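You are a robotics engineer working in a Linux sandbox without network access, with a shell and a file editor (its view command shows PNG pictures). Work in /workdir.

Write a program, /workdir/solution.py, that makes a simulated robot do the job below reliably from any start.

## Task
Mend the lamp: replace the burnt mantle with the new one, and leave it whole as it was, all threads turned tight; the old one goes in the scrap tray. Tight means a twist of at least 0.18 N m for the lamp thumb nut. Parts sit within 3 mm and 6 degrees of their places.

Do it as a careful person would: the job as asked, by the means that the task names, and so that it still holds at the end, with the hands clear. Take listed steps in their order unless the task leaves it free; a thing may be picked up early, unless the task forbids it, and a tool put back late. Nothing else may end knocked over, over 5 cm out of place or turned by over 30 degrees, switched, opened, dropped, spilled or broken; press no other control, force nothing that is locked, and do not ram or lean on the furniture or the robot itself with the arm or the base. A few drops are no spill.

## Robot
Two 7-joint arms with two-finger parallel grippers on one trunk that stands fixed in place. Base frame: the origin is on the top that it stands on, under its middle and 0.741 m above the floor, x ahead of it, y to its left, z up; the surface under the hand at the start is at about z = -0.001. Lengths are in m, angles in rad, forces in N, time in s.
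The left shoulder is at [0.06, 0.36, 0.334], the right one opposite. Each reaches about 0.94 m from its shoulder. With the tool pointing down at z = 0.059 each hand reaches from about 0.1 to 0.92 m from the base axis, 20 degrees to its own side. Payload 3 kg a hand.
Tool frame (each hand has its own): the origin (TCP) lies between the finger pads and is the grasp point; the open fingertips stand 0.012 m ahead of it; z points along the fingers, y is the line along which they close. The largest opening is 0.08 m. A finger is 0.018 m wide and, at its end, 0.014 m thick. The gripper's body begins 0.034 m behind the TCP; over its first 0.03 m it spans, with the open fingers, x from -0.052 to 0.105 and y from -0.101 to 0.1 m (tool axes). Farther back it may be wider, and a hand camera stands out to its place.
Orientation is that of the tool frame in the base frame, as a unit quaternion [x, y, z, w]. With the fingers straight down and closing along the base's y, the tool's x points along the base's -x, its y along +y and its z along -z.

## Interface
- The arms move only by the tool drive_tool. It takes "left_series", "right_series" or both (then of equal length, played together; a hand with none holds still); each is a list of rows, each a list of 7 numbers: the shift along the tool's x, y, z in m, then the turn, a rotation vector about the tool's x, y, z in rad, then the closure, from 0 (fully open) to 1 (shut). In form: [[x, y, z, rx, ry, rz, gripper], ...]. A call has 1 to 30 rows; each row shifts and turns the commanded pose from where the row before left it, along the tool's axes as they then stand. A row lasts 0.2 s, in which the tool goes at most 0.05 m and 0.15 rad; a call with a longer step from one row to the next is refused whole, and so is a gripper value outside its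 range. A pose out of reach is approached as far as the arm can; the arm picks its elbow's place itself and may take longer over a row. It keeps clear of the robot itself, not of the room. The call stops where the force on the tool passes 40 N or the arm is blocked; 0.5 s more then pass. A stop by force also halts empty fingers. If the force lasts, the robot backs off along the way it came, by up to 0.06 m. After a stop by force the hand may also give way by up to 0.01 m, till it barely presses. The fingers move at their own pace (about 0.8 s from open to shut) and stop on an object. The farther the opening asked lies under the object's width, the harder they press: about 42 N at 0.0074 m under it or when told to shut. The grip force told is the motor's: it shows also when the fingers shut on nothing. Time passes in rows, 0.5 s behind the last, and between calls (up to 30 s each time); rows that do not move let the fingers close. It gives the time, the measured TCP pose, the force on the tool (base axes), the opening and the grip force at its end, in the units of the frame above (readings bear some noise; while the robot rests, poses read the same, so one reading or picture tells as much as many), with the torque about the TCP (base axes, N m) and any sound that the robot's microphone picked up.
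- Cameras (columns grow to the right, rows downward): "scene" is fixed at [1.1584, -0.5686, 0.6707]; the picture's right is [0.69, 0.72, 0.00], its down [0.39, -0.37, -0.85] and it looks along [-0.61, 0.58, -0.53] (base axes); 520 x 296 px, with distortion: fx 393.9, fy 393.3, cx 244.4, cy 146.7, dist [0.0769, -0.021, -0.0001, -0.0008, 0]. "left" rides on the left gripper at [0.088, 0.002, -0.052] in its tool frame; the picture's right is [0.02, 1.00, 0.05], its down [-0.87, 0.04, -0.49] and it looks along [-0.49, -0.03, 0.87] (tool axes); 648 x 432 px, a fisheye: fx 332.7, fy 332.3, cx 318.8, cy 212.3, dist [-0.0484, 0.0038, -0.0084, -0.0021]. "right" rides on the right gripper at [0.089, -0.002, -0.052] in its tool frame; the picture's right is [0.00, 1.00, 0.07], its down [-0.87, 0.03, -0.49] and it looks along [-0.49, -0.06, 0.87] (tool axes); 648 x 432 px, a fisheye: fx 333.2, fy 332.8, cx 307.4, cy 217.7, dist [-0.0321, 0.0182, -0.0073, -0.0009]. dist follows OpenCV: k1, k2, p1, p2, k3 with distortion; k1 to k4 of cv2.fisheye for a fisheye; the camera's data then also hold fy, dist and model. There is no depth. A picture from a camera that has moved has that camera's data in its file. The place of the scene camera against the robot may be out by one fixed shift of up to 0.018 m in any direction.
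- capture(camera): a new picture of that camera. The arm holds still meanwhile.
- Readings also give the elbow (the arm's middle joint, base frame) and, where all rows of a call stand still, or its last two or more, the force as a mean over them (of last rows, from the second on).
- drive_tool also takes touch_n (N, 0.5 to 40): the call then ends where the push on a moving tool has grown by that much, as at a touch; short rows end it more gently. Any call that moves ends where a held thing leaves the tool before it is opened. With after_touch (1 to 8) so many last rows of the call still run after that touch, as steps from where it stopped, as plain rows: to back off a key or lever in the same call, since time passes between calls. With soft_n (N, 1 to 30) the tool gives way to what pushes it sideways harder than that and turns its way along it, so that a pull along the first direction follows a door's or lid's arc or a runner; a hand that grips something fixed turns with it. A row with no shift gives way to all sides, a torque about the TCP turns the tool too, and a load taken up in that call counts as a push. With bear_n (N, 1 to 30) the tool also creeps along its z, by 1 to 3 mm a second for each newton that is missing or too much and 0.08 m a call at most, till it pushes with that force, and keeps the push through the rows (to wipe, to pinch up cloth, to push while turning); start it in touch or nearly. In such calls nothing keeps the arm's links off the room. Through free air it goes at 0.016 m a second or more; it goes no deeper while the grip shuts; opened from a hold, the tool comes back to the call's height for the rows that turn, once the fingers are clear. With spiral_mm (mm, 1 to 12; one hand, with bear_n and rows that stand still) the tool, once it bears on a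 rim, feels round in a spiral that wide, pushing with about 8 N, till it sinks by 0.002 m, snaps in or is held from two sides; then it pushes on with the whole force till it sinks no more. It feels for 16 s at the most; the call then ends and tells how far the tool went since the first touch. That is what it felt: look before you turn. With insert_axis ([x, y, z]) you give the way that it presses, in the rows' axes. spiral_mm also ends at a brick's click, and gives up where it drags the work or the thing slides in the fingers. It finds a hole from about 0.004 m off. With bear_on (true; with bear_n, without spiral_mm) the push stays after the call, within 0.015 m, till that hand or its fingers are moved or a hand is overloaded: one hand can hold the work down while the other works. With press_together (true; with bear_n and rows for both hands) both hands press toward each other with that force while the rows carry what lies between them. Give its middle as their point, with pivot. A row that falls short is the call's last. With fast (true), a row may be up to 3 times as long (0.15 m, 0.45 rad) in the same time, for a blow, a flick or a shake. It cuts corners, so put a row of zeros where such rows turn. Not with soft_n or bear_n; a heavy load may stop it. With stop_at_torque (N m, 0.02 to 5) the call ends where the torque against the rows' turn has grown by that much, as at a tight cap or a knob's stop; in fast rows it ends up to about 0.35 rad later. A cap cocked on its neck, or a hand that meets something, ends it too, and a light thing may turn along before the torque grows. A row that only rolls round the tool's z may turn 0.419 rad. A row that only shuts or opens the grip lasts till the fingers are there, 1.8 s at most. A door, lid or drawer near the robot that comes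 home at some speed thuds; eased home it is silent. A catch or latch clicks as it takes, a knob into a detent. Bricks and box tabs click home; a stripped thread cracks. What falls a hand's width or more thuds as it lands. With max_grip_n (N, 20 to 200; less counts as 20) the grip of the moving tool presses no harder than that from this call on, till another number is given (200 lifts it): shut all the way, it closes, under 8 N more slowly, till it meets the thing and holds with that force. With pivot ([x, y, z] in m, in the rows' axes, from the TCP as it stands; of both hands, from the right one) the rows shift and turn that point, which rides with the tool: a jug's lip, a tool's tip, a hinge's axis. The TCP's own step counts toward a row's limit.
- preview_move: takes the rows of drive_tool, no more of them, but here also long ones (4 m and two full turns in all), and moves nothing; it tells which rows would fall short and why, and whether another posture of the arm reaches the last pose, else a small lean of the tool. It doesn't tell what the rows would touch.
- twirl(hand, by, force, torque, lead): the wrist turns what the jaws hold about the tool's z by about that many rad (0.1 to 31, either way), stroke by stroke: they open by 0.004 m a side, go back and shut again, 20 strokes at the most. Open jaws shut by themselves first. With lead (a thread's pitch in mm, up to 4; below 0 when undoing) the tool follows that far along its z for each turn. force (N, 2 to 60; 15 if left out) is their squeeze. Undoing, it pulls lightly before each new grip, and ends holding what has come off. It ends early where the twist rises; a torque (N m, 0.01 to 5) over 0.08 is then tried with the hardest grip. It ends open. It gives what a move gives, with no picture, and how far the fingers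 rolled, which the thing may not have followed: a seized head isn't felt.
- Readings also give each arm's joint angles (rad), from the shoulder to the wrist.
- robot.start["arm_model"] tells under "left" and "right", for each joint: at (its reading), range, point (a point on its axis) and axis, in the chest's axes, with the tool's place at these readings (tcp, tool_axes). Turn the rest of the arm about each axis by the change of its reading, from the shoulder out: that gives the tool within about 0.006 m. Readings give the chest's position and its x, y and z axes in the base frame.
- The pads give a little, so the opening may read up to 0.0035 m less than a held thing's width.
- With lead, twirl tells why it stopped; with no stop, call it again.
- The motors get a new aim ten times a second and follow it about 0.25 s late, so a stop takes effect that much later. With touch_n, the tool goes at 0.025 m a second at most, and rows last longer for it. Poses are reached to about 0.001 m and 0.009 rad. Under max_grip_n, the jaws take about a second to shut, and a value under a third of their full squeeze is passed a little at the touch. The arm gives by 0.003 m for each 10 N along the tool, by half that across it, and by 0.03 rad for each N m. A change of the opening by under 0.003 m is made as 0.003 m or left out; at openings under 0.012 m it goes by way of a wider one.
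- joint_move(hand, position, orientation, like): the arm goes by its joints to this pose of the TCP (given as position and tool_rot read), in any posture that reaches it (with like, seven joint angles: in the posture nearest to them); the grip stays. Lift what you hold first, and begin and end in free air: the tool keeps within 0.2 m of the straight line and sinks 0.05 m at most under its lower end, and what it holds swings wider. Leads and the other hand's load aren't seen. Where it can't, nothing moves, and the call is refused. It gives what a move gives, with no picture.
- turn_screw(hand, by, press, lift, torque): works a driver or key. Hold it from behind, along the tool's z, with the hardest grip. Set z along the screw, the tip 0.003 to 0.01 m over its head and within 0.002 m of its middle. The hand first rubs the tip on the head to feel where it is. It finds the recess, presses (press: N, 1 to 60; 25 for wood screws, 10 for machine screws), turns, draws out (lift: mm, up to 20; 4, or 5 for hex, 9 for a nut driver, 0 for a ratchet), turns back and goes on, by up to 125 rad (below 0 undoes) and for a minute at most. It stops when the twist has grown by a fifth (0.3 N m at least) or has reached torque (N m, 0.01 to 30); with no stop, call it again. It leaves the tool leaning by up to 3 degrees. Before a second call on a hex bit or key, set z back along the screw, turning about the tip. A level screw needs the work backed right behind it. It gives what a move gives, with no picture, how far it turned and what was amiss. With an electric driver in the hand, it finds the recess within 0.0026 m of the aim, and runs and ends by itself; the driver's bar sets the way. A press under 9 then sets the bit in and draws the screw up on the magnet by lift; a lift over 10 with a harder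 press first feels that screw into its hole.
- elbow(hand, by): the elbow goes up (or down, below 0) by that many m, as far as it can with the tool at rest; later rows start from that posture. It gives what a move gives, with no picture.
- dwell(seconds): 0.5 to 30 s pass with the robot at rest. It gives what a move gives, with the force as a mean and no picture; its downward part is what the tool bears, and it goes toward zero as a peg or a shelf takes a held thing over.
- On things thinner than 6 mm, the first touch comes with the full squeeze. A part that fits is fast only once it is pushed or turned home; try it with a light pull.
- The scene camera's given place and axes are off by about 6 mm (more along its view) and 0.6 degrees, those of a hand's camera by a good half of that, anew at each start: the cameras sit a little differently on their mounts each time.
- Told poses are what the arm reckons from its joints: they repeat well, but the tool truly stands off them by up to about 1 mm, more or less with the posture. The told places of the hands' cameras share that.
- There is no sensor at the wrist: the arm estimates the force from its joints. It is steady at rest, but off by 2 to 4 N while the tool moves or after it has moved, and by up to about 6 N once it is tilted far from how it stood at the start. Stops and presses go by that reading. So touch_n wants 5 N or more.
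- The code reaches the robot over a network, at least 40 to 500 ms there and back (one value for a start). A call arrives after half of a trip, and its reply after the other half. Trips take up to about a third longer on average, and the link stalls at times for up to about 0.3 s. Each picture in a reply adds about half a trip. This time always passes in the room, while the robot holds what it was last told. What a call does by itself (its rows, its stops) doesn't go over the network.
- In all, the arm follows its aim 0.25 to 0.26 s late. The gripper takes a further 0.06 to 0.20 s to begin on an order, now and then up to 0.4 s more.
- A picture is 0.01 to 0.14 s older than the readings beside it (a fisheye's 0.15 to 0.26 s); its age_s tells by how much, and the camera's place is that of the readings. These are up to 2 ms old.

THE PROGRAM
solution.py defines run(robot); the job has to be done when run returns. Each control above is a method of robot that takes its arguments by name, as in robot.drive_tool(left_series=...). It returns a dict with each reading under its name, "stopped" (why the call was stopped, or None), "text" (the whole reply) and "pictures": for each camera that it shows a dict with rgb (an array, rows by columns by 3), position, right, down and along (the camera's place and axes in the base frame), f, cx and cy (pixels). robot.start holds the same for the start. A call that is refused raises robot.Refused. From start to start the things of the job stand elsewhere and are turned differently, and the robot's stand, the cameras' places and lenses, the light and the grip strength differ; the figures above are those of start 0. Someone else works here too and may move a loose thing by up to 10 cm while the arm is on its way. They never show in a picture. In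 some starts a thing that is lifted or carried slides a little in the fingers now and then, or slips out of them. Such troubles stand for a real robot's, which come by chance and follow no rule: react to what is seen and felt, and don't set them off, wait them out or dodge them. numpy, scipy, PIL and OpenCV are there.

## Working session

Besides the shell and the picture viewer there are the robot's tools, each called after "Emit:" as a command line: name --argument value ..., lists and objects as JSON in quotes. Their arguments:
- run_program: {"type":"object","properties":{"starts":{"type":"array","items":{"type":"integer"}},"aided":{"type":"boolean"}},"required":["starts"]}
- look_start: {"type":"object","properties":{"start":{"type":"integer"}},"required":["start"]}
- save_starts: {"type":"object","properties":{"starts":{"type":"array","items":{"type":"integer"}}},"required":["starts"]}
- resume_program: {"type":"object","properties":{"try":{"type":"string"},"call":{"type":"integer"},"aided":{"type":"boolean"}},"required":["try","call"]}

Start 0 reads:
t: 0.0
left_position: [0.5159, 0.1926, 0.3453]
left_tool_rot: [0.0, 1.0, 0.0, 0.0]
left_wrist_force: [-0.2, -0.3, 0.1]
left_wrist_torque: [0.02, -0.04, 0.03]
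left_width: 0.08
left_gripper_force: 0.1
left_joint angles: [0.237, -0.195, 0.11, 2.253, 0.024, 1.082, 0.333]
left_elbow: [0.076, 0.3472, 0.6599]
right_position: [0.5824, -0.27, 0.3865]
right_tool_rot: [0.0, 1.0, 0.0, 0.0]
right_wrist_force: [0.1, 0.0, -0.1]
right_wrist_torque: [0.0, 0.02, 0.0]
right_width: 0.08
right_gripper_force: 0.1
right_joint angles: [0.108, -0.089, 0.061, 2.03, 0.005, 1.199, 0.166]
right_elbow: [0.1129, -0.349, 0.656]
chest position: [-0.0001, 0.0001, 0.334]
chest axes: [[1.0, 0.0002, 0.0], [-0.0002, 1.0, 0.0], [0.0, 0.0, 1.0]]
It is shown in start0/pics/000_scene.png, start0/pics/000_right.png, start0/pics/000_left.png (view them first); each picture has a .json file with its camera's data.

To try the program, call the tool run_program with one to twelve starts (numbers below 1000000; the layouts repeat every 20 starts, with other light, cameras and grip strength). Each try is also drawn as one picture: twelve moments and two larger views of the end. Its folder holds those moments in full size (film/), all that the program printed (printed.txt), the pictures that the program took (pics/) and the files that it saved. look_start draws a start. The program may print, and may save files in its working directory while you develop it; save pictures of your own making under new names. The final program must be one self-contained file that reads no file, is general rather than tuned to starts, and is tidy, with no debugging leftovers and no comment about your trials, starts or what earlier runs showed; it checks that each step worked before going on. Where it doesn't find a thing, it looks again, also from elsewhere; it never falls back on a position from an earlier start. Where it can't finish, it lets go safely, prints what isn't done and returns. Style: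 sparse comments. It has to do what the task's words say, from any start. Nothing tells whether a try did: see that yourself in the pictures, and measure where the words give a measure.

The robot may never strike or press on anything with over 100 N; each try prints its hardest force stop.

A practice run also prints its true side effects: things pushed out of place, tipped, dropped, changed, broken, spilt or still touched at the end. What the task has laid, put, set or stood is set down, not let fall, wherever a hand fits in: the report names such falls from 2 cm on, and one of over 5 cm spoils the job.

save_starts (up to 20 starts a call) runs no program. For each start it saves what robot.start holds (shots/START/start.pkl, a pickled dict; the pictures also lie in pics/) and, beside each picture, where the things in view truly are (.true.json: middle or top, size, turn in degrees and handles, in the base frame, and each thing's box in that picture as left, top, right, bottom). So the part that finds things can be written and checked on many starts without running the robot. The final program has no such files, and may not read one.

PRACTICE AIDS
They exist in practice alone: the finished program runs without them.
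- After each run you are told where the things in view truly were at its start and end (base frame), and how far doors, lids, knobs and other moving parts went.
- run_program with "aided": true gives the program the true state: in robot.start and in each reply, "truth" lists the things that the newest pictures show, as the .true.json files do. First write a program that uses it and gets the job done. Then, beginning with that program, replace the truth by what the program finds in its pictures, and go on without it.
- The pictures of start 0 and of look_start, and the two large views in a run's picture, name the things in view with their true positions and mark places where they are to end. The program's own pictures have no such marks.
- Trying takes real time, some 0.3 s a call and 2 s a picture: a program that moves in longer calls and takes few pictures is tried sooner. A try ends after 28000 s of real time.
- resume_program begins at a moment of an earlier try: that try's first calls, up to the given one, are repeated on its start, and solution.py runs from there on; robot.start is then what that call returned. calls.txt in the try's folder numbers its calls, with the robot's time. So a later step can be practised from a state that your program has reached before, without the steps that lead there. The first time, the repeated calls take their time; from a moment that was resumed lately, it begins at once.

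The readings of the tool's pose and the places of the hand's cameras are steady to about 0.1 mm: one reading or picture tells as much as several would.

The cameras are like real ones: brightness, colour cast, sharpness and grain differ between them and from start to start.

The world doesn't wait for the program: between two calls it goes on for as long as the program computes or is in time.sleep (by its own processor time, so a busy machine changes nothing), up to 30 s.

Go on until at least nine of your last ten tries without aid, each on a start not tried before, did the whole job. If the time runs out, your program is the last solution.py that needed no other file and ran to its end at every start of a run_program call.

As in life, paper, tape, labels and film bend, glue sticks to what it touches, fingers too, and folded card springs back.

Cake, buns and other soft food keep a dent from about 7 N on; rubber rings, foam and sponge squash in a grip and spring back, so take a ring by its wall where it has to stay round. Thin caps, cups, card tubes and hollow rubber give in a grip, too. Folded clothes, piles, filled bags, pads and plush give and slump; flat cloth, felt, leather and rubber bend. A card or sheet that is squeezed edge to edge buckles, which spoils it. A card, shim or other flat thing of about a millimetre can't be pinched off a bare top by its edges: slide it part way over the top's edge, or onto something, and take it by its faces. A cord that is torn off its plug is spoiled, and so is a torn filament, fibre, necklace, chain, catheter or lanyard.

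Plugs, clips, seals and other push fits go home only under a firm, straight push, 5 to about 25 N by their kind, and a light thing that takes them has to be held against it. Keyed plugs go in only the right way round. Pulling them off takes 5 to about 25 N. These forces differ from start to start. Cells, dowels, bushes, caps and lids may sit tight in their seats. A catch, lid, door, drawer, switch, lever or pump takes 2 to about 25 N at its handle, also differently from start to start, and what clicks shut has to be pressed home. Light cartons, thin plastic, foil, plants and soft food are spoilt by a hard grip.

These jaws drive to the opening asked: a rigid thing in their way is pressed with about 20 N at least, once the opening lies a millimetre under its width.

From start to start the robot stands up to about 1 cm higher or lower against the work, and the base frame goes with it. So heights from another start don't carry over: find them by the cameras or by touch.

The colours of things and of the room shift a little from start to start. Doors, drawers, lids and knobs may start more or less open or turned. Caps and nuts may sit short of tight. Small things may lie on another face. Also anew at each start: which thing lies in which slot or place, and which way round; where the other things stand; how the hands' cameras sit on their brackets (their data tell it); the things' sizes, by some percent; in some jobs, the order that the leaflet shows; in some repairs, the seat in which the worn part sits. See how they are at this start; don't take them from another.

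```bash
cd /workdir; ls -laR . | head -50; cat start0/pics/*.json
```

```text
.:
total 16
drwxr-xr-x  4 agent agent 4096 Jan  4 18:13 .
drwxr-xr-x 22 root  root  4096 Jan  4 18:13 ..
drwxr-xr-x  2 agent agent 4096 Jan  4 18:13 pics
drwxr-xr-x  3 agent agent 4096 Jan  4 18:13 start0

./pics:
total 8
drwxr-xr-x 2 agent agent 4096 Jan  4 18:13 .
drwxr-xr-x 4 agent agent 4096 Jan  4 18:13 ..

./start0:
total 12
drwxr-xr-x 3 agent agent 4096 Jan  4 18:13 .
drwxr-xr-x 4 agent agent 4096 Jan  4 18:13 ..
drwxr-xr-x 2 agent agent 4096 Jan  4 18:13 pics

./start0/pics:
total 1032
drwxr-xr-x 2 agent agent   4096 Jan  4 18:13 .
drwxr-xr-x 3 agent agent   4096 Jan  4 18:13 ..
-rw-r--r-- 1 agent agent    278 Jan  1  1970 000_left.json
-rw-r--r-- 1 agent agent 404118 Jan  1  1970 000_left.png
-rw-r--r-- 1 agent agent    278 Jan  1  1970 000_right.json
-rw-r--r-- 1 agent agent 358779 Jan  1  1970 000_right.png
-rw-r--r-- 1 agent agent    275 Jan  1  1970 000_scene.json
-rw-r--r-- 1 agent agent 267249 Jan  1  1970 000_scene.png
{"position": [0.4278, 0.1949, 0.3976], "right": [-0.0222, 0.9986, -0.0481], "down": [0.8681, 0.0431, 0.4945], "along": [0.4958, -0.0308, -0.8679], "f": 332.7, "cx": 318.8, "cy": 212.3, "fy": 332.3, "dist": [-0.0484, 0.0038, -0.0084, -0.0021], "model": "fisheye", "age_s": 0.209}{"position": [0.4947, -0.2724, 0.4383], "right": [0.0004, 0.9979, -0.0649], "down": [0.8712, 0.0316, 0.4899], "along": [0.4908, -0.0568, -0.8695], "f": 333.2, "cx": 307.4, "cy": 217.7, "fy": 332.8, "dist": [-0.0321, 0.0182, -0.0073, -0.0009], "model": "fisheye", "age_s": 0.228}{"position": [1.1584, -0.5686, 0.6707], "right": [0.6905, 0.7234, 0.0], "down": [0.3866, -0.369, -0.8452], "along": [-0.6114, 0.5836, -0.5344], "f": 393.9, "cx": 244.4, "cy": 146.7, "fy": 393.3, "dist": [0.0769, -0.021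, -0.0001, -0.0008, 0], "model": "radial", "age_s": 0.07}
```

View /workdir/start0/pics/000_scene.png

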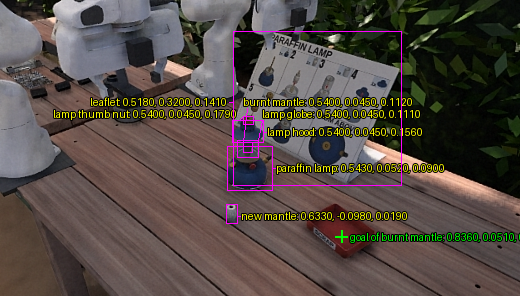

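View /workdir/start0/pics/000_right.png

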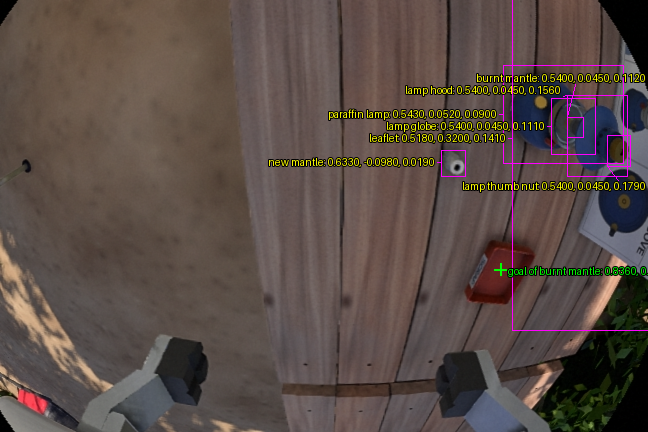

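View /workdir/start0/pics/000_left.png

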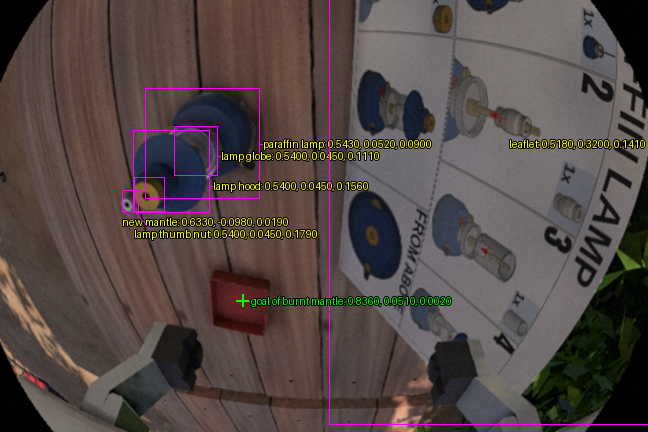

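Emit:
save_starts --starts '[0,1,2,3,4,5,6,7,8,9,10,11,12,13,14,15,16,17,18,19]'

```text
shots/0: start.pkl, pics/000_scene.true.json, pics/000_right.true.json, pics/000_left.true.json
shots/1: start.pkl, pics/000_scene.true.json, pics/000_right.true.json, pics/000_left.true.json
shots/2: start.pkl, pics/000_scene.true.json, pics/000_right.true.json, pics/000_left.true.json
shots/3: start.pkl, pics/000_scene.true.json, pics/000_right.true.json, pics/000_left.true.json
shots/4: start.pkl, pics/000_scene.true.json, pics/000_right.true.json, pics/000_left.true.json
shots/5: start.pkl, pics/000_scene.true.json, pics/000_right.true.json, pics/000_left.true.json
shots/6: start.pkl, pics/000_scene.true.json, pics/000_right.true.json, pics/000_left.true.json
shots/7: start.pkl, pics/000_scene.true.json, pics/000_right.true.json, pics/000_left.true.json
shots/8: start.pkl, pics/000_scene.true.json, pics/000_right.true.json, pics/000_left.true.json
shots/9: start.pkl, pics/000_scene.true.json, pics/000_right.true.json, pics/000_left.true.json
shots/10: start.pkl, pics/000_scene.true.json, pics/000_right.true.json, pics/000_left.true.json
shots/11: start.pkl, pics/000_scene.true.json, pics/000_right.true.json, pics/000_left.true.json
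shots/12: start.pkl, pics/000_scene.true.json, pics/000_right.true.json, pics/000_left.true.json
shots/13: start.pkl, pics/000_scene.true.json, pics/000_right.true.json, pics/000_left.true.json
shots/14: start.pkl, pics/000_scene.true.json, pics/000_right.true.json, pics/000_left.true.json
shots/15: start.pkl, pics/000_scene.true.json, pics/000_right.true.json, pics/000_left.true.json
shots/16: start.pkl, pics/000_scene.true.json, pics/000_right.true.json, pics/000_left.true.json
shots/17: start.pkl, pics/000_scene.true.json, pics/000_right.true.json, pics/000_left.true.json
shots/18: start.pkl, pics/000_scene.true.json, pics/000_right.true.json, pics/000_left.true.json
shots/19: start.pkl, pics/000_scene.true.json, pics/000_right.true.json, pics/000_left.true.json
```

```bash
cd /workdir; ls -R shots | head -30; cat shots/0/pics/*scene.true.json; nproc; free -g; python3 -c "import cv2, scipy, numpy; print(cv2.__version__, scipy.__version__, numpy.__version__)"; pip list 2>/dev/null
```

```text
shots:
0
1
10
11
12
13
14
15
16
17
18
19
2
3
4
5
6
7
8
9

shots/0:
pics
start.pkl

shots/0/pics:
000_left.json
000_left.png
000_left.true.json
{"time_s": 0.0, "things": [{"name": "paraffin lamp", "centre": [0.543, 0.052, 0.09], "size": [0.125, 0.108, 0.184], "yaw": 66.0, "tilt": 0, "foot_top_z": [-0.001, 0.182], "box": [227, 146, 272, 190]}, {"name": "new mantle", "centre": [0.633, -0.098, 0.019], "size": [0.025, 0.025, 0.041], "yaw": -12.0, "tilt": 0, "foot_top_z": [-0.001, 0.039], "box": [226, 204, 237, 223]}, {"name": "lamp globe", "centre": [0.54, 0.045, 0.111], "size": [0.056, 0.056, 0.069], "yaw": 66.0, "tilt": 0, "foot_top_z": [0.077, 0.146], "box": [237, 140, 258, 157]}, {"name": "lamp hood", "centre": [0.54, 0.045, 0.156], "size": [0.08, 0.08, 0.032], "yaw": 66.0, "tilt":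 0, "foot_top_z": [0.14, 0.172], "box": [232, 120, 263, 142]}, {"name": "lamp thumb nut", "centre": [0.54, 0.045, 0.179], "size": [0.026, 0.026, 0.014], "yaw": 66.0, "tilt": 0, "foot_top_z": [0.172, 0.186], "box": [243, 116, 253, 124]}, {"name": "burnt mantle", "centre": [0.54, 0.045, 0.112], "size": [0.025, 0.025, 0.041], "yaw": 66.0, "tilt": 0, "foot_top_z": [0.092, 0.133], "box": [243, 142, 252, 152]}, {"name": "scrap", "top": [0.836, 0.051, 0.002], "size": [0.117, 0.093], "yaw": -8.0}, {"name": "leaflet", "centre": [0.518, 0.32, 0.141], "size": [0.452, 0.207, 0.285], "yaw": 0.0, "tilt": 0, "foot_top_z": [-0.001, 0.284], "box": [233, 31, 401, 185]}]}2
               total        used        free      shared  buff/cache   available
Mem:               3           0           3           0           0           3
Swap:              0           0           0
4.12.0 1.16.1 2.3.5
```

```bash
cd /workdir; python3 - <<'E'
import json,pickle,numpy as np
for s in range(20):
    T={}
    for c in ['scene','left','right']:
        for t in json.load(open(f'shots/{s}/pics/000_{c}.true.json'))['things']:
            T[t['name']]=t
    d=pickle.load(open(f'shots/{s}/start.pkl','rb'))
    print('---',s,d['left_position'],d['right_position'],d['pictures']['scene']['position'])
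    for n,t in T.items():
        print('   ',n,t.get('centre',t.get('top')),t['size'],t['yaw'],t.get('tilt'),t.get('foot_top_z'), [k for k in t if k not in('name','centre','size','yaw','tilt','foot_top_z','box','top')])
print({k:(v if k!='pictures' else None) for k,v in d.items()})
print({k:(v if k!='rgb' else v.shape) for k,v in d['pictures']['left'].items()})
E
```

```text
--- 0 [0.5159, 0.1926, 0.3453] [0.5824, -0.27, 0.3865] [ 1.1584 -0.5686  0.6707]
    paraffin lamp [0.543, 0.052, 0.09] [0.125, 0.108, 0.184] 66.0 0 [-0.001, 0.182] []
    new mantle [0.633, -0.098, 0.019] [0.025, 0.025, 0.041] -12.0 0 [-0.001, 0.039] []
    lamp globe [0.54, 0.045, 0.111] [0.056, 0.056, 0.069] 66.0 0 [0.077, 0.146] []
    lamp hood [0.54, 0.045, 0.156] [0.08, 0.08, 0.032] 66.0 0 [0.14, 0.172] []
    lamp thumb nut [0.54, 0.045, 0.179] [0.026, 0.026, 0.014] 66.0 0 [0.172, 0.186] []
    burnt mantle [0.54, 0.045, 0.112] [0.025, 0.025, 0.041] 66.0 0 [0.092, 0.133] []
    scrap [0.836, 0.051, 0.002] [0.117, 0.093] -8.0 None None []
    leaflet [0.518, 0.32, 0.141] [0.452, 0.207, 0.285] 0.0 0 [-0.001, 0.284] []
--- 1 [0.5501, 0.2105, 0.3992] [0.4537, -0.2729, 0.3916] [0.9117 0.3026 0.764 ]
    paraffin lamp [0.462, -0.045, 0.1] [0.136, 0.118, 0.2] 136.0 0 [0.0, 0.2] []
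    new mantle [0.596, -0.027, 0.022] [0.027, 0.027, 0.045] 108.0 0 [0.0, 0.044] []
    lamp globe [0.468, -0.051, 0.122] [0.061, 0.061, 0.075] 136.0 0 [0.085, 0.16] []
    lamp hood [0.468, -0.051, 0.171] [0.087, 0.087, 0.035] 136.0 0 [0.154, 0.188] []
    lamp thumb nut [0.468, -0.051, 0.197] [0.028, 0.028, 0.015] -2.0 0 [0.189, 0.204] []
    burnt mantle [0.468, -0.051, 0.123] [0.027, 0.027, 0.045] 136.0 0 [0.101, 0.146] []
    scrap [0.205, -0.068, 0.004] [0.118, 0.09] 160.0 None None []
    leaflet [0.429, -0.332, 0.127] [0.402, 0.184, 0.254] 170.0 0 [0.0, 0.254] []
--- 2 [0.5942, 0.3635, 0.3742] [0.5126, -0.1797, 0.4462] [1.0291 0.4123 0.6828]
    paraffin lamp [0.468, 0.099, 0.096] [0.134, 0.116, 0.197] -178.0 0 [-0.002, 0.195] []
    new mantle [0.73, -0.014, 0.02] [0.027, 0.027, 0.044] 75.0 0 [-0.002, 0.041] []
    lamp globe [0.477, 0.099, 0.118] [0.06, 0.06, 0.074] -178.0 0 [0.081, 0.155] []
    lamp hood [0.477, 0.099, 0.166] [0.086, 0.086, 0.034] -178.0 0 [0.149, 0.183] []
    lamp thumb nut [0.477, 0.099, 0.191] [0.028, 0.028, 0.015] -178.0 0 [0.183, 0.198] []
    burnt mantle [0.477, 0.099, 0.119] [0.027, 0.027, 0.044] -178.0 0 [0.097, 0.141] []
    scrap [0.287, -0.048, 0.001] [0.124, 0.091] 177.0 None None []
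    leaflet [0.57, -0.214, 0.133] [0.428, 0.196, 0.271] -180.0 0 [-0.002, 0.268] []
--- 3 [0.5319, 0.205, 0.3586] [0.5205, -0.2258, 0.4553] [ 1.2387 -0.0144  0.7563]
    paraffin lamp [0.392, -0.011, 0.095] [0.142, 0.123, 0.21] 176.0 0 [-0.01, 0.2] []
    new mantle [0.613, 0.069, 0.014] [0.029, 0.029, 0.047] -168.0 0 [-0.01, 0.037] []
    lamp globe [0.401, -0.012, 0.119] [0.064, 0.064, 0.079] 176.0 0 [0.08, 0.158] []
    lamp hood [0.401, -0.012, 0.17] [0.091, 0.091, 0.036] 176.0 0 [0.152, 0.188] []
    lamp thumb nut [0.401, -0.012, 0.198] [0.03, 0.03, 0.016] 0.0 0 [0.19, 0.206] []
    burnt mantle [0.401, -0.012, 0.12] [0.029, 0.029, 0.047] 176.0 0 [0.097, 0.143] []
    scrap [0.144, -0.029, -0.006] [0.115, 0.093] 129.0 None None []
    leaflet [0.431, -0.354, 0.126] [0.429, 0.197, 0.271] 138.0 0 [-0.01, 0.261] []
--- 4 [0.5594, 0.2243, 0.3409] [0.5789, -0.1983, 0.3538] [ 1.2114 -0.0585  0.6205]
    paraffin lamp [0.509, -0.009, 0.085] [0.126, 0.109, 0.185] 50.0 0 [-0.007, 0.178] []
    new mantle [0.336, -0.075, 0.014] [0.025, 0.025, 0.041] 2.0 0 [-0.007, 0.034] []
    lamp globe [0.504, -0.016, 0.106] [0.056, 0.056, 0.069] 50.0 0 [0.072, 0.141] []
    lamp hood [0.504, -0.016, 0.151] [0.08, 0.08, 0.032] 50.0 0 [0.135, 0.167] []
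    lamp thumb nut [0.504, -0.016, 0.174] [0.026, 0.026, 0.014] 50.0 0 [0.167, 0.181] []
    burnt mantle [0.504, -0.016, 0.107] [0.025, 0.025, 0.041] 50.0 0 [0.087, 0.128] []
    scrap [0.714, 0.15, -0.003] [0.12, 0.092] 10.0 None None []
    leaflet [0.384, 0.313, 0.135] [0.451, 0.207, 0.285] 27.0 0 [-0.007, 0.278] []
    scrap tray [0.714, 0.15, 0.006] [0.126, 0.098, 0.027] 10.0 0 [-0.007, 0.02] []
--- 5 [0.5839, 0.1972, 0.4681] [0.5452, -0.2975, 0.4569] [ 1.2974 -0.2158  0.6621]
    paraffin lamp [0.567, -0.095, 0.102] [0.143, 0.123, 0.21] -9.0 0 [-0.003, 0.207] []
    new mantle [0.48, -0.238, 0.021] [0.029, 0.029, 0.047] -19.0 0 [-0.003, 0.044] []
    lamp globe [0.557, -0.094, 0.126] [0.064, 0.064, 0.079] -9.0 0 [0.087, 0.165] []
    lamp hood [0.557, -0.094, 0.177] [0.092, 0.092, 0.036] -9.0 0 [0.159, 0.195] []
    lamp thumb nut [0.557, -0.094, 0.204] [0.03, 0.03, 0.016] -171.0 0 [0.196, 0.212] []
    burnt mantle [0.557, -0.094, 0.127] [0.029, 0.029, 0.047] -9.0 0 [0.104, 0.15] []
    scrap [0.756, 0.087, 0.001] [0.123, 0.093] 5.0 None None []
    leaflet [0.386, 0.168, 0.123] [0.397, 0.182, 0.251] 26.0 0 [-0.003, 0.248] []
--- 6 [0.6626, 0.222, 0.3582] [0.5531, -0.2487, 0.3643] [0.5327 0.1948 0.9824]
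    paraffin lamp [0.374, 0.032, 0.091] [0.134, 0.116, 0.197] 114.0 0 [-0.007, 0.19] []
    new mantle [0.654, -0.037, 0.015] [0.027, 0.027, 0.044] -120.0 0 [-0.007, 0.037] []
    lamp globe [0.378, 0.024, 0.114] [0.06, 0.06, 0.074] 114.0 0 [0.077, 0.151] []
    lamp hood [0.378, 0.024, 0.162] [0.086, 0.086, 0.034] 114.0 0 [0.145, 0.179] []
    lamp thumb nut [0.378, 0.024, 0.188] [0.028, 0.028, 0.015] -51.0 0 [0.18, 0.195] []
    burnt mantle [0.378, 0.024, 0.115] [0.027, 0.027, 0.044] 114.0 0 [0.093, 0.137] []
    scrap [0.146, -0.045, -0.003] [0.117, 0.092] 172.0 None None []
    leaflet [0.444, -0.293, 0.135] [0.452, 0.207, 0.285] 178.0 0 [-0.007, 0.278] []
--- 7 [0.5582, 0.1829, 0.387] [0.5307, -0.2217, 0.4515] [0.9803 0.3481 0.8933]
    paraffin lamp [0.499, -0.076, 0.101] [0.14, 0.121, 0.206] -159.0 0 [-0.002, 0.204] []
    new mantle [0.627, 0.108, 0.021] [0.028, 0.028, 0.046] 90.0 0 [-0.002, 0.044] []
    lamp globe [0.508, -0.073, 0.124] [0.063, 0.063, 0.077] -159.0 0 [0.085, 0.163] []
    lamp hood [0.508, -0.073, 0.174] [0.09, 0.09, 0.036] -159.0 0 [0.156, 0.192] []
    lamp thumb nut [0.508, -0.073, 0.2] [0.029, 0.029, 0.016] -159.0 0 [0.192, 0.208] []
    burnt mantle [0.508, -0.073, 0.125] [0.028, 0.028, 0.046] -159.0 0 [0.102, 0.148] []
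    scrap [0.325, -0.034, 0.001] [0.116, 0.09] -179.0 None None []
    leaflet [0.637, -0.29, 0.134] [0.431, 0.198, 0.273] 174.0 0 [-0.002, 0.27] []
--- 8 [0.4829, 0.0521, 0.4184] [0.4821, -0.3457, 0.3944] [1.0376 0.0938 0.6339]
    paraffin lamp [0.43, -0.09, 0.094] [0.136, 0.118, 0.201] 152.0 0 [-0.006, 0.194] []
    new mantle [0.55, -0.083, 0.016] [0.027, 0.027, 0.045] -137.0 0 [-0.006, 0.038] []
    lamp globe [0.438, -0.095, 0.117] [0.061, 0.061, 0.075] 152.0 0 [0.079, 0.154] []
    lamp hood [0.438, -0.095, 0.165] [0.087, 0.087, 0.035] 152.0 0 [0.148, 0.183] []
    lamp thumb nut [0.438, -0.095, 0.191] [0.028, 0.028, 0.015] -10.0 0 [0.183, 0.199] []
    burnt mantle [0.438, -0.095, 0.118] [0.027, 0.027, 0.045] 152.0 0 [0.095, 0.14] []
    scrap [0.212, -0.024, -0.003] [0.123, 0.09] 147.0 None None []
    leaflet [0.455, -0.325, 0.135] [0.448, 0.205, 0.283] 174.0 0 [-0.006, 0.276] []
--- 9 [0.4964, 0.2098, 0.4019] [0.4849, -0.1907, 0.4321] [1.1913 0.3416 0.6868]
    paraffin lamp [0.588, -0.048, 0.1] [0.14, 0.121, 0.207] -141.0 0 [-0.004, 0.203] []
    new mantle [0.679, 0.136, 0.019] [0.028, 0.028, 0.046] -26.0 0 [-0.004, 0.042] []
    lamp globe [0.596, -0.042, 0.123] [0.063, 0.063, 0.077] -141.0 0 [0.084, 0.162] []
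    lamp hood [0.596, -0.042, 0.173] [0.09, 0.09, 0.036] -141.0 0 [0.155, 0.191] []
    lamp thumb nut [0.596, -0.042, 0.201] [0.029, 0.029, 0.016] 22.0 0 [0.193, 0.209] []
    burnt mantle [0.596, -0.042, 0.124] [0.028, 0.028, 0.046] -141.0 0 [0.101, 0.147] []
    scrap [0.301, -0.038, 0.0] [0.119, 0.093] 169.0 None None []
    leaflet [0.572, -0.306, 0.129] [0.42, 0.193, 0.265] 170.0 0 [-0.004, 0.262] []
--- 10 [0.3652, 0.5469, 0.3878] [0.513, 0.0903, 0.3877] [ 0.2052 -0.5261  0.6571]
    paraffin lamp [0.284, 0.257, 0.086] [0.127, 0.11, 0.187] -144.0 0 [-0.007, 0.18] []
    new mantle [0.302, 0.143, 0.014] [0.026, 0.026, 0.042] -25.0 0 [-0.007, 0.035] []
    lamp globe [0.291, 0.262, 0.107] [0.057, 0.057, 0.07] -144.0 0 [0.072, 0.143] []
    lamp hood [0.291, 0.262, 0.153] [0.081, 0.081, 0.032] -144.0 0 [0.137, 0.169] []
    lamp thumb nut [0.291, 0.262, 0.177] [0.027, 0.027, 0.014] -2.0 0 [0.169, 0.184] []
    burnt mantle [0.291, 0.262, 0.108] [0.026, 0.026, 0.042] -144.0 0 [0.088, 0.129] []
    scrap [0.386, -0.049, -0.003] [0.116, 0.089] -94.0 None None []
    leaflet [0.566, 0.192, 0.13] [0.434, 0.199, 0.274] -66.0 0 [-0.007, 0.267] []
    scrap tray [0.386, -0.049, 0.006] [0.122, 0.094, 0.027] -94.0 0 [-0.007, 0.019] []
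--- 11 [0.5437, 0.1292, 0.3861] [0.4629, -0.2364, 0.4089] [ 1.2152 -0.436   0.6148]
    paraffin lamp [0.501, -0.102, 0.103] [0.144, 0.124, 0.211] 44.0 0 [-0.003, 0.209] []
    new mantle [0.479, 0.016, 0.021] [0.029, 0.029, 0.047] -82.0 0 [-0.003, 0.044] []
    lamp globe [0.494, -0.109, 0.127] [0.064, 0.064, 0.079] 44.0 0 [0.087, 0.166] []
    lamp hood [0.494, -0.109, 0.178] [0.092, 0.092, 0.036] 44.0 0 [0.16, 0.196] []
    lamp thumb nut [0.494, -0.109, 0.204] [0.03, 0.03, 0.016] 44.0 0 [0.196, 0.212] []
    burnt mantle [0.494, -0.109, 0.128] [0.029, 0.029, 0.047] 44.0 0 [0.104, 0.151] []
    scrap [0.765, 0.157, 0.001] [0.122, 0.088] 28.0 None None []
    leaflet [0.39, 0.222, 0.137] [0.441, 0.202, 0.279] 17.0 0 [-0.003, 0.276] []
    scrap tray [0.765, 0.157, 0.01] [0.128, 0.094, 0.026] 28.0 0 [-0.003, 0.024] []
--- 12 [0.5962, 0.2165, 0.4266] [0.606, -0.2614, 0.4631] [0.1899 0.6443 0.7135]
    paraffin lamp [0.471, -0.046, 0.099] [0.14, 0.121, 0.206] -139.0 0 [-0.003, 0.202] []
    new mantle [0.688, -0.056, 0.019] [0.028, 0.028, 0.046] 32.0 0 [-0.003, 0.042] []
    lamp globe [0.478, -0.04, 0.123] [0.063, 0.063, 0.077] -139.0 0 [0.084, 0.161] []
    lamp hood [0.478, -0.04, 0.173] [0.09, 0.09, 0.035] -139.0 0 [0.155, 0.19] []
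    lamp thumb nut [0.478, -0.04, 0.199] [0.029, 0.029, 0.016] 178.0 0 [0.191, 0.207] []
    burnt mantle [0.478, -0.04, 0.124] [0.028, 0.028, 0.046] -139.0 0 [0.101, 0.147] []
    scrap [0.214, -0.083, 0.0] [0.122, 0.093] 169.0 None None []
    leaflet [0.532, -0.359, 0.139] [0.452, 0.207, 0.286] 153.0 0 [-0.003, 0.282] []
--- 13 [0.5773, 0.3529, 0.3904] [0.5474, -0.1558, 0.3788] [ 1.1465 -0.0924  0.7214]
    paraffin lamp [0.515, 0.008, 0.103] [0.143, 0.124, 0.211] -23.0 0 [-0.002, 0.209] []
    new mantle [0.33, 0.025, 0.022] [0.029, 0.029, 0.047] -41.0 0 [-0.002, 0.045] []
    lamp globe [0.506, 0.012, 0.127] [0.064, 0.064, 0.079] -23.0 0 [0.088, 0.167] []
    lamp hood [0.506, 0.012, 0.178] [0.092, 0.092, 0.036] -23.0 0 [0.16, 0.196] []
    lamp thumb nut [0.506, 0.012, 0.204] [0.03, 0.03, 0.016] -23.0 0 [0.196, 0.212] []
    burnt mantle [0.506, 0.012, 0.128] [0.029, 0.029, 0.047] -23.0 0 [0.105, 0.152] []
    scrap [0.758, 0.12, 0.002] [0.117, 0.089] 23.0 None None []
    leaflet [0.482, 0.337, 0.132] [0.424, 0.195, 0.268] 12.0 0 [-0.002, 0.266] []
--- 14 [0.5808, 0.1894, 0.391] [0.4984, -0.2065, 0.3534] [ 1.4256 -0.7038  0.765 ]
    paraffin lamp [0.588, -0.045, 0.091] [0.127, 0.11, 0.187] -43.0 0 [-0.003, 0.185] []
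    new mantle [0.433, -0.139, 0.018] [0.026, 0.026, 0.042] 73.0 0 [-0.003, 0.039] []
    lamp globe [0.581, -0.04, 0.112] [0.057, 0.057, 0.07] -43.0 0 [0.077, 0.147] []
    lamp hood [0.581, -0.04, 0.158] [0.082, 0.082, 0.032] -43.0 0 [0.142, 0.174] []
    lamp thumb nut [0.581, -0.04, 0.183] [0.027, 0.027, 0.014] -130.0 0 [0.176, 0.19] []
    burnt mantle [0.581, -0.04, 0.113] [0.026, 0.026, 0.042] -43.0 0 [0.092, 0.134] []
    scrap [0.801, 0.065, 0.001] [0.119, 0.088] 8.0 None None []
    leaflet [0.462, 0.229, 0.133] [0.429, 0.197, 0.271] 8.0 0 [-0.003, 0.268] []
--- 15 [0.4455, 0.2809, 0.4402] [0.5475, -0.1404, 0.3889] [ 1.3442 -0.1565  0.7181]
    paraffin lamp [0.608, 0.087, 0.091] [0.125, 0.108, 0.184] 53.0 0 [-0.001, 0.183] []
    new mantle [0.515, -0.105, 0.019] [0.025, 0.025, 0.041] 113.0 0 [-0.001, 0.04] []
    lamp globe [0.603, 0.081, 0.112] [0.056, 0.056, 0.069] 53.0 0 [0.077, 0.146] []
    lamp hood [0.603, 0.081, 0.156] [0.08, 0.08, 0.032] 53.0 0 [0.14, 0.172] []
    lamp thumb nut [0.603, 0.081, 0.179] [0.026, 0.026, 0.014] 53.0 0 [0.172, 0.186] []
    burnt mantle [0.603, 0.081, 0.113] [0.025, 0.025, 0.041] 53.0 0 [0.092, 0.133] []
    scrap [0.796, 0.093, 0.003] [0.116, 0.092] 4.0 None None []
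    leaflet [0.559, 0.288, 0.13] [0.416, 0.191, 0.262] 12.0 0 [-0.001, 0.261] []
--- 16 [0.5617, 0.1499, 0.4448] [0.5109, -0.3162, 0.387] [ 1.1811 -0.2444  0.8233]
    paraffin lamp [0.562, -0.139, 0.101] [0.143, 0.124, 0.211] -25.0 0 [-0.004, 0.207] []
    new mantle [0.403, -0.169, 0.019] [0.029, 0.029, 0.047] -141.0 0 [-0.004, 0.043] []
    lamp globe [0.553, -0.135, 0.125] [0.064, 0.064, 0.079] -25.0 0 [0.086, 0.165] []
    lamp hood [0.553, -0.135, 0.176] [0.092, 0.092, 0.036] -25.0 0 [0.158, 0.195] []
    lamp thumb nut [0.553, -0.135, 0.203] [0.03, 0.03, 0.016] 71.0 0 [0.195, 0.211] []
    burnt mantle [0.553, -0.135, 0.126] [0.029, 0.029, 0.047] -25.0 0 [0.103, 0.15] []
    scrap [0.777, 0.15, 0.0] [0.123, 0.091] 1.0 None None []
    leaflet [0.455, 0.186, 0.126] [0.413, 0.189, 0.261] 8.0 0 [-0.004, 0.257] []
--- 17 [0.4788, 0.079, 0.4378] [0.4354, -0.3052, 0.4339] [ 1.4204 -0.7725  0.8425]
    paraffin lamp [0.659, -0.111, 0.098] [0.14, 0.121, 0.205] -2.0 0 [-0.005, 0.201] []
    new mantle [0.462, -0.179, 0.018] [0.028, 0.028, 0.046] -64.0 0 [-0.005, 0.041] []
    lamp globe [0.65, -0.111, 0.121] [0.062, 0.062, 0.077] -2.0 0 [0.083, 0.16] []
    lamp hood [0.65, -0.111, 0.171] [0.09, 0.09, 0.035] -2.0 0 [0.154, 0.189] []
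    lamp thumb nut [0.65, -0.111, 0.197] [0.029, 0.029, 0.016] 80.0 0 [0.189, 0.205] []
    burnt mantle [0.65, -0.111, 0.122] [0.028, 0.028, 0.046] -2.0 0 [0.1, 0.145] []
    scrap [0.855, 0.069, -0.001] [0.118, 0.093] 13.0 None None []
    leaflet [0.525, 0.136, 0.135] [0.443, 0.203, 0.28] -3.0 0 [-0.005, 0.275] []
--- 18 [0.6208, 0.1917, 0.4562] [0.4985, -0.2667, 0.4516] [ 1.1729 -0.311   0.6912]
    paraffin lamp [0.496, -0.072, 0.097] [0.142, 0.123, 0.21] 44.0 0 [-0.007, 0.202] []
    new mantle [0.246, -0.192, 0.016] [0.029, 0.029, 0.047] 75.0 0 [-0.007, 0.039] []
    lamp globe [0.489, -0.078, 0.121] [0.064, 0.064, 0.079] 44.0 0 [0.082, 0.16] []
    lamp hood [0.489, -0.078, 0.172] [0.091, 0.091, 0.036] 44.0 0 [0.154, 0.19] []
    lamp thumb nut [0.489, -0.078, 0.198] [0.03, 0.03, 0.016] 44.0 0 [0.19, 0.206] []
    burnt mantle [0.489, -0.078, 0.122] [0.029, 0.029, 0.047] 44.0 0 [0.099, 0.145] []
    scrap [0.729, 0.048, -0.004] [0.116, 0.087] -3.0 None None []
    leaflet [0.498, 0.269, 0.134] [0.447, 0.205, 0.282] 6.0 0 [-0.007, 0.275] []
--- 19 [0.3874, 0.4587, 0.4373] [0.4856, 0.0194, 0.4213] [-0.1818 -0.323   0.9113]
    paraffin lamp [0.188, 0.129, 0.085] [0.126, 0.109, 0.185] -62.0 0 [-0.007, 0.178] []
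    new mantle [0.067, 0.24, 0.013] [0.025, 0.025, 0.041] 2.0 0 [-0.007, 0.034] []
    lamp globe [0.184, 0.137, 0.106] [0.056, 0.056, 0.07] -62.0 0 [0.071, 0.141] []
    lamp hood [0.184, 0.137, 0.151] [0.081, 0.081, 0.032] -62.0 0 [0.135, 0.167] []
    lamp thumb nut [0.184, 0.137, 0.175] [0.026, 0.026, 0.014] -73.0 0 [0.168, 0.182] []
    burnt mantle [0.184, 0.137, 0.107] [0.025, 0.025, 0.041] -62.0 0 [0.086, 0.128] []
    scrap [0.349, -0.1, -0.004] [0.117, 0.087] -92.0 None None []
    leaflet [0.572, 0.272, 0.122] [0.411, 0.189, 0.26] -104.0 0 [-0.007, 0.252] []
{'stopped': None, 'text': 't: 0.0\nleft_position: [0.3874, 0.4587, 0.4373]\nleft_tool_rot: [0.001, 1.0, 0.0, 0.0]\nleft_wrist_force: [-0.1, 0.4, 0.4]\nleft_wrist_torque: [-0.03, -0.01, 0.01]\nleft_width: 0.0799\nleft_gripper_force: 0.0\nleft_joint angles: [-0.148, -0.698, -0.108, 2.438, -0.072, 1.398, -0.222]\nleft_elbow: [-0.0799, 0.348, 0.6289]\nright_position: [0.4856, 0.0194, 0.4213]\nright_tool_rot: [0.001, 1.0, 0.0, 0.0]\nright_wrist_force: [-0.1, 0.1, -0.1]\nright_wrist_torque: [-0.01, 0.01, 0.01]\nright_width: 0.0799\nright_gripper_force: 0.1\nright_joint angles: [0.618, 0.023, 0.112, 1.81, -0.002, 1.309, 0.731]\nright_elbow: [0.1269, -0.3009, 0.6478]\nchest position: [-0.0, -0.0, 0.334]\nchest axes: [[1.0, -0.0001, 0.0], [0.0001, 1.0, 0.0], [0.0, 0.0, 1.0]]', 't': 0.0, 'left_position': [0.3874, 0.4587, 0.4373], 'left_tool_rot': [0.001, 1.0, 0.0, 0.0], 'left_wrist_force': [-0.1, 0.4, 0.4], 'left_wrist_torque': [-0.03, -0.01, 0.01], 'left_width': 0.0799, 'left_gripper_force': 0.0, 'left_joint angles': [-0.148, -0.698, -0.108, 2.438, -0.072, 1.398, -0.222], 'left_elbow': [-0.0799, 0.348, 0.6289], 'right_position': [0.4856, 0.0194, 0.4213], 'right_tool_rot': [0.001, 1.0, 0.0, 0.0], 'right_wrist_force':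 [-0.1, 0.1, -0.1], 'right_wrist_torque': [-0.01, 0.01, 0.01], 'right_width': 0.0799, 'right_gripper_force': 0.1, 'right_joint angles': [0.618, 0.023, 0.112, 1.81, -0.002, 1.309, 0.731], 'right_elbow': [0.1269, -0.3009, 0.6478], 'chest position': [-0.0, -0.0, 0.334], 'chest axes': [[1.0, -0.0001, 0.0], [0.0001, 1.0, 0.0], [0.0, 0.0, 1.0]], 'pictures': None, 'arm_model': {'left': {'at': [-0.14905, -0.69848, -0.10821, 2.43875, -0.07086, 1.39888, -0.22096], 'range': [[-2.86234, 2.86234], [-1.72788, 1.72788], [-2.86234, 2.86234], [0.10472, 3.03687], [-2.86234, 2.86234], [-0.57596, 3.12414], [-3.64774, 2.07694]], 'point': [[0.06, 0.36, 0.0], [0.06, 0.36, 0.0], [-0.1409, 0.3298, 0.242], [-0.0802, 0.348, 0.2948], [0.3015, 0.4393, 0.3101], [0.3015, 0.4393, 0.3101], [0.3874, 0.4585, 0.2031]], 'axis': [[0.0, 0.0, -1.0], [-0.1485, 0.9889, 0.0], [0.6359, 0.0955, -0.7658], [-0.2295, 0.9708, -0.0695], [-0.9615, -0.215, 0.1711], [-0.2182, 0.9759, 0.0003], [0.0001, -0.0003, 1.0]], 'slides': [False, False, False, False, False, False, False], 'tcp': [0.3874, 0.4585, 0.1031], 'tool_axes': [[-1.0, 0.0011, 0.0001], [0.0011, 1.0, 0.0003], [-0.0001, 0.0003, -1.0]]}, 'right': {'at': [0.61802, 0.02286, 0.11135, 1.81008, -0.00244, 1.3083, 0.73094], 'range': [[-2.86234, 2.86234], [-1.72788, 1.72788], [-2.86234, 2.86234], [0.10472, 3.03687], [-2.86234, 2.86234], [-0.57596, 3.12414], [-3.64774, 2.07694]], 'point': [[0.06, -0.36, 0.0], [0.06, -0.36, 0.0], [0.0659, -0.3558, 0.316], [0.1274, -0.3008, 0.3141], [0.4198, -0.0394, 0.2943], [0.4198, -0.0394, 0.2943], [0.4854, 0.0193, 0.1873]], 'axis': [[0.0, 0.0, 1.0], [-0.5795, 0.815, 0.0], [0.0187, 0.0133, 0.9997], [-0.6663, 0.7456, 0.0025], [0.7198, 0.6441, -0.259], [-0.6668, 0.7452, 0.0002], [0.0002, 0.0005, -1.0]], 'slides': [False, False, False, False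, False, False, False], 'tcp': [0.4855, 0.0194, 0.0873], 'tool_axes': [[-1.0, 0.0011, -0.0002], [0.0011, 1.0, 0.0005], [0.0002, 0.0005, -1.0]]}}}
{'position': array([0.2958, 0.454 , 0.4904]), 'right': array([-0.0276,  0.9993, -0.0257]), 'down': array([0.8558, 0.0369, 0.516 ]), 'along': array([ 0.5166, -0.0078, -0.8562]), 'f': 304.1, 'cx': 304.6, 'cy': 212.3, 'fy': 303.8, 'dist': array([-0.0252,  0.0363, -0.0064, -0.0006]), 'model': 'fisheye', 'age_s': 0.186, 'rgb': (432, 648, 3)}
```

```bash
cd /workdir; mkdir -p v; python3 - <<'E'
import pickle,numpy as np,cv2
for c in ['scene','left','right']:
    ims=[pickle.load(open(f'shots/{s}/start.pkl','rb'))['pictures'][c]['rgb'] for s in range(20)]
    print(set(i.shape for i in ims))
    ims=[cv2.resize(i,(520,296) if c=='scene' else (486,324),interpolation=cv2.INTER_AREA) for i in ims]
    M=np.vstack([np.hstack(ims[r*4:r*4+4]) for r in range(5)])
    cv2.imwrite(f'v/all_{c}.png',M[:,:,::-1])
E
```

```text
{(296, 520, 3)}
{(432, 648, 3)}
{(432, 648, 3)}
```

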